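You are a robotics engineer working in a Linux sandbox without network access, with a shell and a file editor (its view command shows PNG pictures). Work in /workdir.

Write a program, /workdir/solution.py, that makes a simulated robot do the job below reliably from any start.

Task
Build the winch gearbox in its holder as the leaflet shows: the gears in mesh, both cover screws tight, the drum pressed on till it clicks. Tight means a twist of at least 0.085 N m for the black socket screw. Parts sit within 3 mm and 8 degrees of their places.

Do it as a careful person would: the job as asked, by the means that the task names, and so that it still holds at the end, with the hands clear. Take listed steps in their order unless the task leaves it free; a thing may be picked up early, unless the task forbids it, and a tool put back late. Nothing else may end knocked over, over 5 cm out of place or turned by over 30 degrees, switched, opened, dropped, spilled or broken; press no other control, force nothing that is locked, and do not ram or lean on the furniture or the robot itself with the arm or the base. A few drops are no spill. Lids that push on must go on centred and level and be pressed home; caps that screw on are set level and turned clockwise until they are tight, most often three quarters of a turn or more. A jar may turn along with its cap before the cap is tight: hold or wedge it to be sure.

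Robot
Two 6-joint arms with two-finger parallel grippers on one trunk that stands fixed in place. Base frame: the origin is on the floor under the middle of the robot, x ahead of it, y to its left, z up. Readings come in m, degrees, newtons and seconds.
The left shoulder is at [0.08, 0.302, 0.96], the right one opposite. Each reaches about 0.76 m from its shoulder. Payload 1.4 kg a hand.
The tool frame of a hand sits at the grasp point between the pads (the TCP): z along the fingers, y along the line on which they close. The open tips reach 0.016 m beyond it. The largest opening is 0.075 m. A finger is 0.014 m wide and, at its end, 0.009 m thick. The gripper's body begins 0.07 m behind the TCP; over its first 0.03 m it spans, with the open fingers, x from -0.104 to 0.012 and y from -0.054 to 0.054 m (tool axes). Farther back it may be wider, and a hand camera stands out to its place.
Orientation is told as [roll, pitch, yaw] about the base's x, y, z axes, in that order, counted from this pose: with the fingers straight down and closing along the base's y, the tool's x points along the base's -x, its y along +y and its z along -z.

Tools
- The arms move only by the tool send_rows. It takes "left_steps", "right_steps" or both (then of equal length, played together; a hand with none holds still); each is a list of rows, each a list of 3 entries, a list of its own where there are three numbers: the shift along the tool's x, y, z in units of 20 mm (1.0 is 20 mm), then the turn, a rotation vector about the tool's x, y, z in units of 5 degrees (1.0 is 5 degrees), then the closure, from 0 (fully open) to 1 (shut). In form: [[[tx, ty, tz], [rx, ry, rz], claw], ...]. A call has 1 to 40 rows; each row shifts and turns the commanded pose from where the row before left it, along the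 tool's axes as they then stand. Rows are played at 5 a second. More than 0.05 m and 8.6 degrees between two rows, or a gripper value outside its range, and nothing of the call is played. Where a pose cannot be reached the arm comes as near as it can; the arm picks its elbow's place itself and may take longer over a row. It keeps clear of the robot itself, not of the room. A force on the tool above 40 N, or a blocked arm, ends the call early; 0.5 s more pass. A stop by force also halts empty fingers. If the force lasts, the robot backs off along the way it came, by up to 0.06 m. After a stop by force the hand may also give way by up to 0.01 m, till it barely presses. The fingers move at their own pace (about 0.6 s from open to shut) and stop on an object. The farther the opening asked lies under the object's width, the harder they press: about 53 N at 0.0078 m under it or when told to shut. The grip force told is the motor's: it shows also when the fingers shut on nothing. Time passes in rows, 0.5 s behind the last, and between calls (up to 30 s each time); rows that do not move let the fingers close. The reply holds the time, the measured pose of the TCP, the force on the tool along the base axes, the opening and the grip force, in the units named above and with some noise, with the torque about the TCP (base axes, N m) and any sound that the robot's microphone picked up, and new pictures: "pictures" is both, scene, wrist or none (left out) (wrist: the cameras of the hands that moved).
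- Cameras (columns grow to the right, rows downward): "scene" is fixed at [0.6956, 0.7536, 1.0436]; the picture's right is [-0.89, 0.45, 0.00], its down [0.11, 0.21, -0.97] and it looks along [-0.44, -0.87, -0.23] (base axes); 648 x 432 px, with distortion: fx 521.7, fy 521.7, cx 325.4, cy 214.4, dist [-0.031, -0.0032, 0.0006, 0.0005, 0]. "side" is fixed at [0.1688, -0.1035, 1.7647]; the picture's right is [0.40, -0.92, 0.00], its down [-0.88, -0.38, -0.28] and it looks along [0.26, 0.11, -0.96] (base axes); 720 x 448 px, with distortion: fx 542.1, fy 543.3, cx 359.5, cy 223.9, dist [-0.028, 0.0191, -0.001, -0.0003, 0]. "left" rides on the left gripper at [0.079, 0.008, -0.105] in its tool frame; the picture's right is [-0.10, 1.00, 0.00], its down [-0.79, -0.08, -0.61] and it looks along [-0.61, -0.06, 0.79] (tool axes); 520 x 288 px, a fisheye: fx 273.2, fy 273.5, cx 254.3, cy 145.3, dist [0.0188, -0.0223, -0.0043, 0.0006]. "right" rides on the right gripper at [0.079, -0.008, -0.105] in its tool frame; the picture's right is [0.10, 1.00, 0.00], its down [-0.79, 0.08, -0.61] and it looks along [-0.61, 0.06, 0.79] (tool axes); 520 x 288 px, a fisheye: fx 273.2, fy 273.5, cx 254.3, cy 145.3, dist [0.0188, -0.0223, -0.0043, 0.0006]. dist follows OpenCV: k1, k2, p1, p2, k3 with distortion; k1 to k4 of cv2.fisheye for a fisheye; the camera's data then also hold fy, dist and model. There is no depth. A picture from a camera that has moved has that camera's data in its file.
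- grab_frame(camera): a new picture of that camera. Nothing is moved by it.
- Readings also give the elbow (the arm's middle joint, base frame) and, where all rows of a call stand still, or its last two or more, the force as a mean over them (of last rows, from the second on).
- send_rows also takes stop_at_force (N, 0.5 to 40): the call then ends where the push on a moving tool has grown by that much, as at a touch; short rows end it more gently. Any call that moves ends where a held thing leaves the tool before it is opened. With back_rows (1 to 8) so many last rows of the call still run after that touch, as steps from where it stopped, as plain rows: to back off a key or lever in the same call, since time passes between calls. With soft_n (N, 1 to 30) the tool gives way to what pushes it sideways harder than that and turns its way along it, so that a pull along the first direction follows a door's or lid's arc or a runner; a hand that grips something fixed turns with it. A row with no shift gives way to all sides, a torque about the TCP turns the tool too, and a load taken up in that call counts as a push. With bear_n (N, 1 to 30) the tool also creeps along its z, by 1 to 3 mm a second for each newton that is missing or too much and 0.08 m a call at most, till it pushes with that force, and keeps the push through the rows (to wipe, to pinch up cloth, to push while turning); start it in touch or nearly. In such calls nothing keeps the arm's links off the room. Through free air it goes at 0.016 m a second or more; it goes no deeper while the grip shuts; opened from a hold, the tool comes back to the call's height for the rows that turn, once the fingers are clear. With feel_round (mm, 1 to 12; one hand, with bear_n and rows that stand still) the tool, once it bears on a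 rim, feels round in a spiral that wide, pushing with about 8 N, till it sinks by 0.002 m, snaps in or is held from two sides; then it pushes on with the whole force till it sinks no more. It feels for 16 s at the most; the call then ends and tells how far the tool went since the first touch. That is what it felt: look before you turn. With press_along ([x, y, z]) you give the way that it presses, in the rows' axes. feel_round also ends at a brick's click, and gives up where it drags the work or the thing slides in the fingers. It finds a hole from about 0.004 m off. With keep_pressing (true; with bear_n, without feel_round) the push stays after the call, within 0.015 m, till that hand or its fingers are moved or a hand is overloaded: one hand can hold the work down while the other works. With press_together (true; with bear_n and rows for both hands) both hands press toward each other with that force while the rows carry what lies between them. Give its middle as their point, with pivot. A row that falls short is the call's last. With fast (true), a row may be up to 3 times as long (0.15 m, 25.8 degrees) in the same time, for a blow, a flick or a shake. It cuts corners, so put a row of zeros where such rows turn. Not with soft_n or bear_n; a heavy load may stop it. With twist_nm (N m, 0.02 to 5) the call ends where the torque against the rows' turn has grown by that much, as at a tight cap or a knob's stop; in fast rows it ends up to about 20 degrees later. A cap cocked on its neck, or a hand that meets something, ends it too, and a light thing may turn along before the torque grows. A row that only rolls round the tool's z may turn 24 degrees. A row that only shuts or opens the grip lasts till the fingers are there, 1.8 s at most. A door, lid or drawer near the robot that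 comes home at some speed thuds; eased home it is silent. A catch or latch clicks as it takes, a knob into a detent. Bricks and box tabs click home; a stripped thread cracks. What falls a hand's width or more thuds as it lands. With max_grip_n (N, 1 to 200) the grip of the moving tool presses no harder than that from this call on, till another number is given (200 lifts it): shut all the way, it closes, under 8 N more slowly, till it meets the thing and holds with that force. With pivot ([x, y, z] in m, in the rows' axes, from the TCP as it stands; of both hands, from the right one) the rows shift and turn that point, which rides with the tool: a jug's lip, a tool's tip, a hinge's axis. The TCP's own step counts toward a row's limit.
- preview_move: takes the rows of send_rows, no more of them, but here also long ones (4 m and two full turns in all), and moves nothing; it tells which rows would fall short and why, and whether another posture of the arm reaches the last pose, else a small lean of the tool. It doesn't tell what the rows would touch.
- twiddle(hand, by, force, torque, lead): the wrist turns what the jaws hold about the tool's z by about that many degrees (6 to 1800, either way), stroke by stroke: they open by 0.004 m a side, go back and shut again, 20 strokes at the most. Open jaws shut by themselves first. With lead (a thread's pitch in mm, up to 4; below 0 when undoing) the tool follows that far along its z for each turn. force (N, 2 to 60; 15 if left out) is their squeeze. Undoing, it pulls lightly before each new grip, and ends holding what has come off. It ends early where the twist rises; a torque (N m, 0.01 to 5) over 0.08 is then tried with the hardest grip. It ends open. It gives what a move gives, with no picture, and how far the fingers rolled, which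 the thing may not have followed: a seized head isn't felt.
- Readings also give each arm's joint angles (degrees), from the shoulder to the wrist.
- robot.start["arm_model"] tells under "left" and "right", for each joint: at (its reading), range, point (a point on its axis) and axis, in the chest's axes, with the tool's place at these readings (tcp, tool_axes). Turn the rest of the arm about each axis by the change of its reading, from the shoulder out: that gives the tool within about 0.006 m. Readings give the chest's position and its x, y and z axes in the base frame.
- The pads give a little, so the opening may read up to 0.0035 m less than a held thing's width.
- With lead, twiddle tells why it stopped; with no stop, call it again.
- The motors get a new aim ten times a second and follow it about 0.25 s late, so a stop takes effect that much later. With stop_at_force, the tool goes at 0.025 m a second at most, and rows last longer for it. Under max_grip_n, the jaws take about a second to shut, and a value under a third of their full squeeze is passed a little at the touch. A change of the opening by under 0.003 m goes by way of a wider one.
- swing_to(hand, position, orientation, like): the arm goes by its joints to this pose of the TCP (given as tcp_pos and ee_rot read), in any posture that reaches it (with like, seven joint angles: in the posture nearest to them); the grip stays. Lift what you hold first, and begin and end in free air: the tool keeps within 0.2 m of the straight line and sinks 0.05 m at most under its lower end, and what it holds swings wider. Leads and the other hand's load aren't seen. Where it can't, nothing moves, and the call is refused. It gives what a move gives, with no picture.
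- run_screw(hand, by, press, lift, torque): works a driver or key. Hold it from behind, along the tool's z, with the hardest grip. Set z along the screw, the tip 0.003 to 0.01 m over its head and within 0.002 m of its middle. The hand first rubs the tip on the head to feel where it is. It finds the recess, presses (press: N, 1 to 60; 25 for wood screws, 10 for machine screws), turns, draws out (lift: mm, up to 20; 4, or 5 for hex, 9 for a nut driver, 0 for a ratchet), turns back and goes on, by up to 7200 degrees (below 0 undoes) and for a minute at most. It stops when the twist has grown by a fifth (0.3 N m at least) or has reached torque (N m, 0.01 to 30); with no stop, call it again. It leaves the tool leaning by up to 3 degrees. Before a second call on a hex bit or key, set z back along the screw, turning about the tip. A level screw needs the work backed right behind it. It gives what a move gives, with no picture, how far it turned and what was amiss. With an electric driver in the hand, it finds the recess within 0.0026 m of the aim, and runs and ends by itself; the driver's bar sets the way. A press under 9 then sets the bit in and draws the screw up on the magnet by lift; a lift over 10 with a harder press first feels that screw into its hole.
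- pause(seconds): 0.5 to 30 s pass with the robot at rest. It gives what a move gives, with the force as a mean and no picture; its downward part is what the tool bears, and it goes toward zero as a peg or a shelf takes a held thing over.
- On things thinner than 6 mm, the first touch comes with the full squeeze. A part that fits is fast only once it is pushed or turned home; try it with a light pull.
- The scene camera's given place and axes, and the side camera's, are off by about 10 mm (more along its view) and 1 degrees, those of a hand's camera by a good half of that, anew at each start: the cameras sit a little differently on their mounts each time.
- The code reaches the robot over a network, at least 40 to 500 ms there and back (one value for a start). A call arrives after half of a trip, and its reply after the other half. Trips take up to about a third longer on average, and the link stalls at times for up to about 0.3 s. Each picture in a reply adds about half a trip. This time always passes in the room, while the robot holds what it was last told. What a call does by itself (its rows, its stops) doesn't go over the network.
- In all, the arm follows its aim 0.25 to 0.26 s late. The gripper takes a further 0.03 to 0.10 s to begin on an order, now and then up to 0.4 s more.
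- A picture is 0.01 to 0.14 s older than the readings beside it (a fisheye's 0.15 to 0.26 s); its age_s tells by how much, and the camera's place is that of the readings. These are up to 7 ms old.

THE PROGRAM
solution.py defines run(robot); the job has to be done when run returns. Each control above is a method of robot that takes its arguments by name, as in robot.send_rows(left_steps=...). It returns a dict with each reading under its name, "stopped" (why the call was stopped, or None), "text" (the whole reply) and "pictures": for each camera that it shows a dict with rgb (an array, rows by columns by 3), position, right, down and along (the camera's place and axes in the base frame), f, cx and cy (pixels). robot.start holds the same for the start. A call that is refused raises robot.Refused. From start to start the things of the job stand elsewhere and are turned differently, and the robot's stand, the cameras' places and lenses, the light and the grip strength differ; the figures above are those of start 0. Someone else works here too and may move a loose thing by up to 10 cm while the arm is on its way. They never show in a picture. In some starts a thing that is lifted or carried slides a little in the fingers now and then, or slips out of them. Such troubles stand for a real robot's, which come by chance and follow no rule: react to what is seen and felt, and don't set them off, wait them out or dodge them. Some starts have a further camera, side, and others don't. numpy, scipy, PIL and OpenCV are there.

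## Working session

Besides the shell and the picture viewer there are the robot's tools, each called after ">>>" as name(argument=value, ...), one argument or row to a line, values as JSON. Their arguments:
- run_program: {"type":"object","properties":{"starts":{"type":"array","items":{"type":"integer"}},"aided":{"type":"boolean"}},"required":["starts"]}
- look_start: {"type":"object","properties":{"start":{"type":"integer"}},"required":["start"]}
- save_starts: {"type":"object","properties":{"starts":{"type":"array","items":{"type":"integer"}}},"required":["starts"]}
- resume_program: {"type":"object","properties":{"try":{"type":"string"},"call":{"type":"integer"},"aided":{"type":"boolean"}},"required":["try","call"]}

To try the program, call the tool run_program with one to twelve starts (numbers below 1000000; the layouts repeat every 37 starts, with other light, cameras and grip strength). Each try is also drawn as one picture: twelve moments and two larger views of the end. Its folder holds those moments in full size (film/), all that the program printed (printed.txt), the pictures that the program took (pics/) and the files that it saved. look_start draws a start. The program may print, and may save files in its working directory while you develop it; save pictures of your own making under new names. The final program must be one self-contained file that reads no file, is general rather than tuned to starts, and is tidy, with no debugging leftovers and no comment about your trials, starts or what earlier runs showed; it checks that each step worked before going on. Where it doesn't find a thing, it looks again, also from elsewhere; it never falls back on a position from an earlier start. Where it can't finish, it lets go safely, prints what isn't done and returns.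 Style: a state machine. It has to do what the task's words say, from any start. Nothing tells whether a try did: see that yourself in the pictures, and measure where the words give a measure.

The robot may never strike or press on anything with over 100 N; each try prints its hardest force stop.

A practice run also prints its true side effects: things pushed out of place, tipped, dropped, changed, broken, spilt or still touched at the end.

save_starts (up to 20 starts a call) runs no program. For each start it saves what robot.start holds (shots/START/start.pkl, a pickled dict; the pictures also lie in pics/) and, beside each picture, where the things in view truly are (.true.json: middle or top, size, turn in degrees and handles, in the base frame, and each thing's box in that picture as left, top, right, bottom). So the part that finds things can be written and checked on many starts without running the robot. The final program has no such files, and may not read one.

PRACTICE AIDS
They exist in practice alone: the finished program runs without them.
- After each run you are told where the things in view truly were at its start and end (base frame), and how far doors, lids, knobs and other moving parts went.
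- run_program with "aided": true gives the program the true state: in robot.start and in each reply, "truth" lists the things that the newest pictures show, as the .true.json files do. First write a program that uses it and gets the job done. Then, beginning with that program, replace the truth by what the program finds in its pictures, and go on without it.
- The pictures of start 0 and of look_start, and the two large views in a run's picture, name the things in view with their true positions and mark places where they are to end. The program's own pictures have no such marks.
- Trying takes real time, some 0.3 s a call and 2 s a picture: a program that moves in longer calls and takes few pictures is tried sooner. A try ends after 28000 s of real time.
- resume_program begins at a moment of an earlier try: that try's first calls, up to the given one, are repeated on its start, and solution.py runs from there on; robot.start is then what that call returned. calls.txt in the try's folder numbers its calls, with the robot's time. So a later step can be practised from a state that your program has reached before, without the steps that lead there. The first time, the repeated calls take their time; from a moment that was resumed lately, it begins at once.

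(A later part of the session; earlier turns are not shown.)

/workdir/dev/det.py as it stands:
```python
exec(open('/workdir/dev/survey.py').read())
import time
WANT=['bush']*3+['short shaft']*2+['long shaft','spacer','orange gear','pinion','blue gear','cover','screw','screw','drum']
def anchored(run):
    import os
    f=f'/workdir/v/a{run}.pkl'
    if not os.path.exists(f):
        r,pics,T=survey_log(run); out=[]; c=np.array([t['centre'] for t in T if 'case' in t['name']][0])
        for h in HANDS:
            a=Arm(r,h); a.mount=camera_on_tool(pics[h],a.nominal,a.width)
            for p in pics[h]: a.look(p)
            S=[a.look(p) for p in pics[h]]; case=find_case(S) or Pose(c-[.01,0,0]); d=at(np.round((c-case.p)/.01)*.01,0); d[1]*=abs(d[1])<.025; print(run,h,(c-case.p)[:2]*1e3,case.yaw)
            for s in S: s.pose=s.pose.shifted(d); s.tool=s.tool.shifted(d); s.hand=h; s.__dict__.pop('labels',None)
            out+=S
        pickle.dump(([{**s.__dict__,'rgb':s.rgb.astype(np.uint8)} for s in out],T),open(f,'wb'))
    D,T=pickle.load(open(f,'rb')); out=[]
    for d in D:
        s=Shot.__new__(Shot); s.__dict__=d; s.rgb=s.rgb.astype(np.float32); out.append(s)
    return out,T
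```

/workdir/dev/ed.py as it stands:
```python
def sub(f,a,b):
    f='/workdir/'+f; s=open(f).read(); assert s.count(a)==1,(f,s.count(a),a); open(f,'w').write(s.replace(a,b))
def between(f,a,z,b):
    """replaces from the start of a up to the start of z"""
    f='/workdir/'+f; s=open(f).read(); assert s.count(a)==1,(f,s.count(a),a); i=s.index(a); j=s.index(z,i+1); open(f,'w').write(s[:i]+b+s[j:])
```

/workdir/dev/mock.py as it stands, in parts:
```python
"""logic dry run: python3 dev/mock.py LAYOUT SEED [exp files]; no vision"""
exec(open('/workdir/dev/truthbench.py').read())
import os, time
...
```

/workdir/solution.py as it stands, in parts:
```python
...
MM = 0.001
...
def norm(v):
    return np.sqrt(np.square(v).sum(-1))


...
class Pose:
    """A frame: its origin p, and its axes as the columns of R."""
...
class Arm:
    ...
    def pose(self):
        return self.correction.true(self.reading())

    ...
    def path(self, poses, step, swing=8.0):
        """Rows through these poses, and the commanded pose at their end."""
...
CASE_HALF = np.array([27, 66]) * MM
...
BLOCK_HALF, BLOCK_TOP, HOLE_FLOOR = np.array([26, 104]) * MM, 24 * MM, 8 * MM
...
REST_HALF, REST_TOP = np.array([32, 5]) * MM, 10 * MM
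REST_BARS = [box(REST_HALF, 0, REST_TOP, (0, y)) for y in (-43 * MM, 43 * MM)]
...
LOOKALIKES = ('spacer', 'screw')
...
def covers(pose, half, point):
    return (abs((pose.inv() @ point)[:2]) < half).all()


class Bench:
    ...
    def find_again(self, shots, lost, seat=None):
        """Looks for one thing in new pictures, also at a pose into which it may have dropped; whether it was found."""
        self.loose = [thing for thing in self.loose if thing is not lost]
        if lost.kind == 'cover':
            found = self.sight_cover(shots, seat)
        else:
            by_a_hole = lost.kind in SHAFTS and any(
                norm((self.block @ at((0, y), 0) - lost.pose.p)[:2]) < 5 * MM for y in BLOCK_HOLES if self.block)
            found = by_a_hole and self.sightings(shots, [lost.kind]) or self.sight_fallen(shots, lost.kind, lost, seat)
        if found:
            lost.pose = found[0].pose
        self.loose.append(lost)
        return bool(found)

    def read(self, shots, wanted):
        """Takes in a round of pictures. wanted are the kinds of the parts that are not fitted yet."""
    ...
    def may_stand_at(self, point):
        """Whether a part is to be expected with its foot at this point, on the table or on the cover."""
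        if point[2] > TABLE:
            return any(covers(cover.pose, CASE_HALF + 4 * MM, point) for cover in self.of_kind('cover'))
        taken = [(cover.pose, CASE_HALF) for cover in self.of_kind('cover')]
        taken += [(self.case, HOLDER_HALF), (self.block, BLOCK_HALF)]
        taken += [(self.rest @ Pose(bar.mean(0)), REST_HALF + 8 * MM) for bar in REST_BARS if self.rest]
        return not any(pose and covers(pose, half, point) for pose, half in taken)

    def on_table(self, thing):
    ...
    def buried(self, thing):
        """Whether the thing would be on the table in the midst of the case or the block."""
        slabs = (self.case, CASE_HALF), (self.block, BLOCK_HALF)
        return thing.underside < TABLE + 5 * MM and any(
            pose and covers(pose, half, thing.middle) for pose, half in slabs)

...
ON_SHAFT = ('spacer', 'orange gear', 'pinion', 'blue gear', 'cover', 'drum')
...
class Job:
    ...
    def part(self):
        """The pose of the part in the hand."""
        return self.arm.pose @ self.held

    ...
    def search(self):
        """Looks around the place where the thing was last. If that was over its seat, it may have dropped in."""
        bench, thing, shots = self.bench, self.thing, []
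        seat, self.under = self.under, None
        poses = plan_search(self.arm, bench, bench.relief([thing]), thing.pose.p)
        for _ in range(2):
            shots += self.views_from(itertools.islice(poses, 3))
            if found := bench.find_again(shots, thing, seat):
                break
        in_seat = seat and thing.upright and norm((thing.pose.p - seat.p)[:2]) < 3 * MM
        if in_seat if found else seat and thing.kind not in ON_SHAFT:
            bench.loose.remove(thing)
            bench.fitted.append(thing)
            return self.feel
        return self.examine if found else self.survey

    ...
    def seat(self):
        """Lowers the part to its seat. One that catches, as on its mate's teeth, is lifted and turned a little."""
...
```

```bash
cd /workdir && (python3 dev/t_det.py > /tmp/det.out 2>&1 &  python3 dev/t_find.py 041_start6 041_start14 041_start20 041_start24 041_start26 041_start29 039_start38 042_start30 042_start31 042_start36 > /tmp/find.out 2>&1; wait); grep -E "\||MISS|NO |rror" /tmp/det.out | cut -c1-200; wc -l /tmp/det.out; cut -c1-170 /tmp/find.out
```

```text
13 10s block [0.2 0.1] -0.1 cover [ 0.1 -0.4] 0.4 | screw 75 is socket screw 1
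18 9s block [-0.2 -1. ] -0.0 cover [0.1 0.3] 0.6 | bush 0 is bronze bush 7
23 10s block [ 0.6 -0.3] -0.1 cover [-0.4  0.2] 0.4 | screw 75 is socket screw 3
35 14s block [0.4 0.5] 0.1 cover [0.  0.4] -0.5 | screw 75 is socket screw 4
11 /tmp/det.out
041_start6 137 3 short shaft False seat [338.9 -91.3 761.5] 0 0 | true (array([341.2, -91.2, 769. ]), -120.0, 0) 0.6s
041_start6 143 6 short shaft False seat [338.9 -91.3 761.5] 0 0 | true (array([341.2, -91.2, 769. ]), -120.0, 0) 1.6s
041_start6 184 3 spacer True seat [ 342.6 -142.1  760.5] 0 0 | true (array([ 343.2, -141.2,  760. ]), -103.0, 0) 0.8s
041_start6 190 6 spacer True seat [ 342.8 -141.6  760.5] 0 0 | true (array([ 343.2, -141.2,  760. ]), -103.0, 0) 1.3s
041_start6 204 3 spacer True  [ 342.6 -142.5  760.5] 0 0 | true (array([ 343.2, -141.2,  760. ]), -103.0, 0) 0.7s
041_start6 210 6 spacer True  [ 342.6 -142.5  760.5] 0 0 | true (array([ 343.2, -141.2,  760. ]), -103.0, 0) 1.9s
041_start6 215 2 spacer True  [ 342.4 -142.   761.5] 90 90 | true (array([ 343.2, -141.2,  760. ]), -103.0, 0) 0.6s
041_start14 45 3 bush True  [386.8 309.1 746.8] 0 0 | true (array([386.9, 309.1, 747. ]), -31.0, 0) 0.9s
041_start14 49 2 bush True  [387.2 308.1 746.8] 0 0 | true (array([386.9, 309.1, 747. ]), -31.0, 0) 0.5s
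041_start14 185 3 spacer True seat [324.7  15.9 745.5] 78 90 | true (array([323.9,  16.1, 745. ]), 73.0, 90) 0.3s
041_start14 189 2 spacer True  [324.8  15.8 745.5] -7 90 | true (array([323.9,  16.1, 745. ]), 73.0, 90) 0.3s
041_start14 206 2 spacer True  [444.  -18.3 744.5] -121 0 | true (array([442.9, -17.9, 744. ]), -108.0, 0) 0.5s
041_start14 263 3 pinion True seat [371.6  62.1 780. ] 0 0 | true (array([370.9,  62.1, 779. ]), 137.0, 180) 0.9s
041_start14 269 6 pinion True seat [372.2  62.7 780. ] 180 180 | true (array([370.9,  62.1, 779. ]), 137.0, 180) 2.2s
041_start20 148 3 short shaft True  [431.2 159.5 761.5] 0 0 | true (array([429. , 160.1, 761. ]), -121.0, 0) 0.7s
041_start20 154 6 short shaft True  [430.  159.6 761.5] 0 0 | true (array([429. , 160.1, 761. ]), -121.0, 0) 1.1s
041_start24 86 3 bush True  [393.3 329.6 746.8] 0 0 | true (array([393.4, 329.2, 747. ]), 54.0, 0) 0.2s
041_start24 90 2 bush True  [393.6 329.6 746.8] 0 0 | true (array([393.4, 329.2, 747. ]), 54.0, 0) 0.3s
041_start24 142 3 short shaft False seat [320.8  49.  761.5] 0 0 | true (array([320.4,  48.2, 769. ]), -177.0, 0) 0.5s
041_start24 148 6 short shaft False seat [320.8  49.  761.5] 0 0 | true (array([320.4,  48.2, 769. ]), -177.0, 0) 1.0s
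041_start24 206 3 orange gear True  [222.6 157.8 749. ] 0 0 | true (array([226.4, 159.2, 749. ]), -49.0, 0) 0.5s
041_start24 210 2 orange gear True  [226.2 159.  749. ] 0 0 | true (array([226.4, 159.2, 749. ]), -49.0, 0) 0.4s
041_start24 248 3 pinion True seat [302.6  82.9 765. ] 0 0 | true (array([302.4,  83.2, 765. ]), 95.0, 0) 0.6s
041_start24 253 2 pinion True  [304.9  82.5 765. ] 0 0 | true (array([302.4,  83.2, 765. ]), 95.0, 0) 0.6s
041_start24 269 3 pinion False  [185.4 -46.5 749. ] -180 180 | true (array([302.4,  83.2, 765. ]), 95.0, 0) 0.2s
041_start24 275 6 pinion True  [305.4  89.2 769. ] -2 105 | true (array([302.4,  83.2, 765. ]), 95.0, 0) 0.5s
041_start26 160 3 spacer False seat [382.6 -22.3 744.5] 0 0 | true (array([380.2, -25. , 807. ]), 61.0, 37) 0.3s
041_start26 167 6 spacer True seat [382.6 -24.4 805.5] 40 128 | true (array([380.2, -25. , 807. ]), 61.0, 37) 0.6s
041_start29 61 3 bush True  [ 253.  -192.6  746.8] 0 0 | true (array([ 252.5, -193.6,  747. ]), -144.0, 0) 0.5s
041_start29 65 2 bush True  [ 252.4 -192.6  746.8] 0 0 | true (array([ 252.5, -193.6,  747. ]), -144.0, 0) 0.3s
041_start29 154 2 screw True  [274.2 -89.4 748. ] 0 0 | true (array([274.5, -89.6, 748. ]), -109.0, 0) 0.7s
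041_start29 232 3 blue gear True seat [262.8  29.4 744.5] 0 0 | true (array([262.5,  29.4, 744. ]), -163.0, 0) 0.3s
041_start29 236 2 blue gear True  [262.8  28.3 744.5] 0 0 | true (array([262.5,  29.4, 744. ]), -163.0, 0) 0.2s
041_start29 249 3 blue gear True  [263.   28.8 744.5] 0 0 | true (array([262.5,  29.4, 744. ]), -163.0, 0) 0.3s
041_start29 253 2 blue gear True  [262.9  28.5 744.5] 0 0 | true (array([262.5,  29.4, 744. ]), -163.0, 0) 0.2s
041_start29 267 3 blue gear True  [263.2  28.6 744.5] 0 0 | true (array([262.5,  29.4, 744. ]), -163.0, 0) 0.4s
041_start29 271 2 blue gear True  [263.   28.4 744.5] 0 0 | true (array([262.5,  29.4, 744. ]), -163.0, 0) 0.2s
041_start29 451 3 drum True seat [328.7 -27.9 801. ] 30 86 | true (array([328.5, -25.6, 803. ]), -59.0, 89) 1.1s
041_start29 456 2 drum True  [327.6 -24.9 803. ] 30 90 | true (array([328.5, -25.6, 803. ]), -59.0, 89) 0.6s
041_start29 470 2 drum True  [ 528.7 -120.1  751. ] -60 0 | true (array([ 528.5, -120.6,  751. ]), -164.0, 0) 0.7s
039_start38 185 3 orange gear True  [308.1 -33.2 749. ] 0 0 | true (array([308., -34., 749.]), 146.0, 0) 0.3s
039_start38 190 2 orange gear True  [308.6 -33.4 749. ] 0 0 | true (array([308., -34., 749.]), 146.0, 0) 0.3s
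039_start38 336 2 screw True  [578.6  88.4 748. ] 0 0 | true (array([579.,  88., 748.]), -12.0, 0) 0.4s
039_start38 351 3 screw False  [578.8  87.6 748. ] 0 0 | true (array([577.,  78., 744.]), -17.0, 76) 0.1s
039_start38 384 2 screw False  [735.2 -93.9 744.8] 180 75 | true (array([577.,  78., 744.]), -17.0, 76) 1.0s
039_start38 390 3 screw True  [ 461.8 -194.4  748. ] 0 0 | true (array([380.,  58., 789.]), 56.0, 0) 2.4s
039_start38 394 2 screw False  [682.3 -99.9 781.3] 36 60 | true (array([577.,  78., 744.]), -17.0, 76) 1.3s
039_start38 428 2 screw True  [ 469.6 -197.6  744.8] -42 75 | true (array([380.,  58., 789.]), 56.0, 0) 1.5s
039_start38 434 3 screw True  [ 444.  -181.4  744.8] -15 75 | true (array([380.,  58., 789.]), 56.0, 0) 2.7s
039_start38 438 2 screw False  [684.3 -99.8 779. ] 28 56 | true (array([577.,  78., 744.]), -17.0, 76) 1.0s
039_start38 451 3 screw True  [ 466.4 -196.2  744.8] -34 75 | true (array([380.,  58., 789.]), 56.0, 0) 2.4s
039_start38 455 2 screw False  [ 678.1 -103.9  786.2] 39 62 | true (array([577.,  78., 744.]), -17.0, 76) 1.3s
039_start38 489 2 screw False  [ 684.2 -103.4  783.8] 4 75 | true (array([577.,  78., 744.]), -17.0, 76) 1.8s
042_start30 133 3 short shaft True  [459.6 101.4 761.5] 0 0 | true (array([459.2, 102. , 761. ]), 172.0, 0) 0.8s
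042_start30 137 2 short shaft True  [459.4 101.4 761.5] 0 0 | true (array([459.2, 102. , 761. ]), 172.0, 0) 0.9s
042_start30 170 3 short shaft False seat [381.1   8.6 761.5] 0 0 | true (array([400.2,  -0. , 759. ]), -45.0, 90) 0.4s
042_start30 176 6 short shaft True seat [400.5  -0.8 759. ] 45 90 | true (array([400.2,  -0. , 759. ]), -45.0, 90) 1.6s
042_start30 190 3 short shaft False  [379.6   7.7 769. ] 0 0 | true (array([400.2,  -0. , 759. ]), -45.0, 90) 0.4s
042_start30 196 6 short shaft True  [400.1  -1.5 759. ] 45 90 | true (array([400.2,  -0. , 759. ]), -45.0, 90) 2.4s
042_start31 121 3 short shaft True seat [402.4 108.9 743.2] 96 90 | true (array([403.3,  95.1, 746. ]), -176.0, 97) 0.8s
042_start31 125 2 short shaft True  [403.5  95.  743. ] 96 90 | true (array([403.3,  95.1, 746. ]), -176.0, 97) 0.3s
042_start31 161 3 short shaft True seat [363.6  18.4 759. ] 26 90 | true (array([365.3,  19.1, 759. ]), 116.0, 90) 0.7s
042_start31 165 2 short shaft True  [363.5  18.4 759. ] 26 90 | true (array([365.3,  19.1, 759. ]), 116.0, 90) 0.4s
042_start31 199 3 long shaft True seat [376.1 -28.7 765. ] 56 90 | true (array([374.3, -31.9, 764. ]), 15.0, 101) 1.2s
042_start31 204 2 long shaft True  [375.1 -30.2 765. ] 56 90 | true (array([374.3, -31.9, 764. ]), 15.0, 101) 0.6s
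042_start31 220 2 long shaft True  [ 488.4 -210.   743. ] 105 90 | true (array([ 488.3, -207.9,  743. ]), -165.0, 90) 0.4s
042_start31 235 3 long shaft True  [ 489.2 -213.1  743. ] 105 90 | true (array([ 488.3, -207.9,  743. ]), -165.0, 90) 0.5s
042_start31 240 2 long shaft False  [537.   81.3 777. ] 0 0 | true (array([ 488.3, -207.9,  743. ]), -165.0, 90) 0.3s
042_start31 273 2 long shaft True  [ 488.1 -208.5  743. ] 105 90 | true (array([ 488.3, -207.9,  743. ]), -165.0, 90) 0.3s
042_start36 63 3 bush True  [310.4 117.6 746.8] 0 0 | true (array([309., 118., 747.]), 59.0, 0) 0.4s
042_start36 67 2 bush True  [309.5 117.6 746.8] 0 0 | true (array([309., 118., 747.]), 59.0, 0) 0.4s
042_start36 141 3 short shaft True seat [417.4  20.5 743. ] -2 90 | true (array([417.,  20., 743.]), -92.0, 90) 0.5s
042_start36 146 2 short shaft True  [417.6  20.6 743. ] -2 90 | true (array([417.,  20., 743.]), -92.0, 90) 0.4s
042_start36 179 2 short shaft True  [518.  153.1 743. ] -14 90 | true (array([519., 152., 743.]), -104.0, 90) 0.4s
042_start36 195 3 short shaft True  [522.1 152.9 743. ] 165 90 | true (array([519., 152., 743.]), -104.0, 90) 0.9s
042_start36 199 2 short shaft True  [518.1 152.8 743. ] 165 90 | true (array([519., 152., 743.]), -104.0, 90) 0.4s
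042_start36 215 2 short shaft True  [530.9 134.6 743. ] 75 90 | true (array([531., 135., 743.]), 165.0, 90) 0.4s
042_start36 231 3 short shaft True  [531.8 137.  743. ] 75 90 | true (array([531., 135., 743.]), 165.0, 90) 2.1s
042_start36 236 2 short shaft True  [530.9 135.5 743. ] 75 90 | true (array([531., 135., 743.]), 165.0, 90) 0.6s
042_start36 251 2 short shaft True  [516.4 161.9 743. ] -15 90 | true (array([516., 162., 743.]), 75.0, 90) 0.9s
042_start36 266 2 short shaft True  [519.8 158.  743. ] -15 90 | true (array([520., 158., 743.]), 75.0, 90) 0.8s
042_start36 281 3 short shaft True  [488.3  69.7 767. ] 116 90 | true (array([520., 158., 743.]), 75.0, 90) 1.9s
042_start36 285 2 short shaft True  [519.  158.4 743. ] 165 90 | true (array([520., 158., 743.]), 75.0, 90) 0.9s
042_start36 301 2 short shaft True  [531.9 136.1 743. ] 76 90 | true (array([531., 135., 743.]), -15.0, 90) 0.7s
042_start36 316 2 short shaft True  [517.5 162.1 743. ] -15 90 | true (array([517., 162., 743.]), -105.0, 90) 0.5s
```

```bash
cd /workdir && python3 - <<'EOF'
import sys,re,glob; sys.path.insert(0,'/workdir/dev')
from ed import *
B,E,F,G,J=('src/'+n+'.py' for n in ('b_shot','e_relief','f_bench','g_plan','h_job'))
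sub(F,'''        taken += [(self.rest @ Pose(bar.mean(0)), REST_HALF + 8 * MM) for bar in REST_BARS if self.rest]
        return not any(pose and covers(pose, half, point) for pose, half in taken)
''','''        return not any(pose and covers(pose, half, point) for pose, half in taken + self.shadows())

    def shadows(self):
        """The rectangles around the bars of the cover's rest, in which a shadow can pass for a black part."""
        return [(self.rest @ Pose(bar.mean(0)), REST_HALF + 8 * MM) for bar in REST_BARS if self.rest]
''')
sub(F,'''        """Whether the thing would be on the table in the midst of the case or the block."""
        slabs = (self.case, CASE_HALF), (self.block, BLOCK_HALF)
''','''        """Whether the thing would be on the table in the midst of the case, the block or a shadow."""
        slabs = [(self.case, CASE_HALF), (self.block, BLOCK_HALF)] + self.shadows() * (thing.kind in LOOKALIKES)
''')
sub(J,'''        in_seat = seat and thing.upright and norm((thing.pose.p - seat.p)[:2]) < 3 * MM
        if in_seat if found else seat and thing.kind not in ON_SHAFT:
''','''        if found:
            dropped_in = seat and thing.upright and norm((thing.pose.p - seat.p)[:2]) < 3 * MM
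        else:
            dropped_in = seat and thing.kind not in ON_SHAFT
        if dropped_in:
''')
EOF
python3 dev/t_find.py 039_start38:390,428,434,451 | cut -c1-150; python3 dev/t_sv.py 038_start38 043_start179; cat src/*.py > solution.py; python3 -m py_compile solution.py; python3 dev/mock.py 7 1 ex/none.py | tail -1; rm -rf src_v11; cp -r src src_v11; cp solution.py final_v11.py
```

```text
039_start38 390 3 screw False  [735.2 -93.9 744.8] 180 75 | true (array([577.,  78., 744.]), -17.0, 76) 2.4s
039_start38 428 2 screw False  [736.3 -93.7 744.8] 180 75 | true (array([577.,  78., 744.]), -17.0, 76) 1.2s
039_start38 434 3 screw False  [736.3 -93.7 744.8] 180 75 | true (array([577.,  78., 744.]), -17.0, 76) 2.5s
039_start38 451 3 screw False  [ 677.3 -103.4  786.8] 37 75 | true (array([577.,  78., 744.]), -17.0, 76) 2.3s
038_start38 8s
043_start179 8s
sim 919 calls 280 real 20 left 0
```

```bash
cd /workdir && cat src/*.py | cmp - solution.py && echo same && wc -l solution.py && python3 -m py_compile solution.py && ls runs | tail -5; pgrep -af python | head
```

```text
same
2674 solution.py
043_start178
043_start179
043_start180
043_start183
043_start184
```

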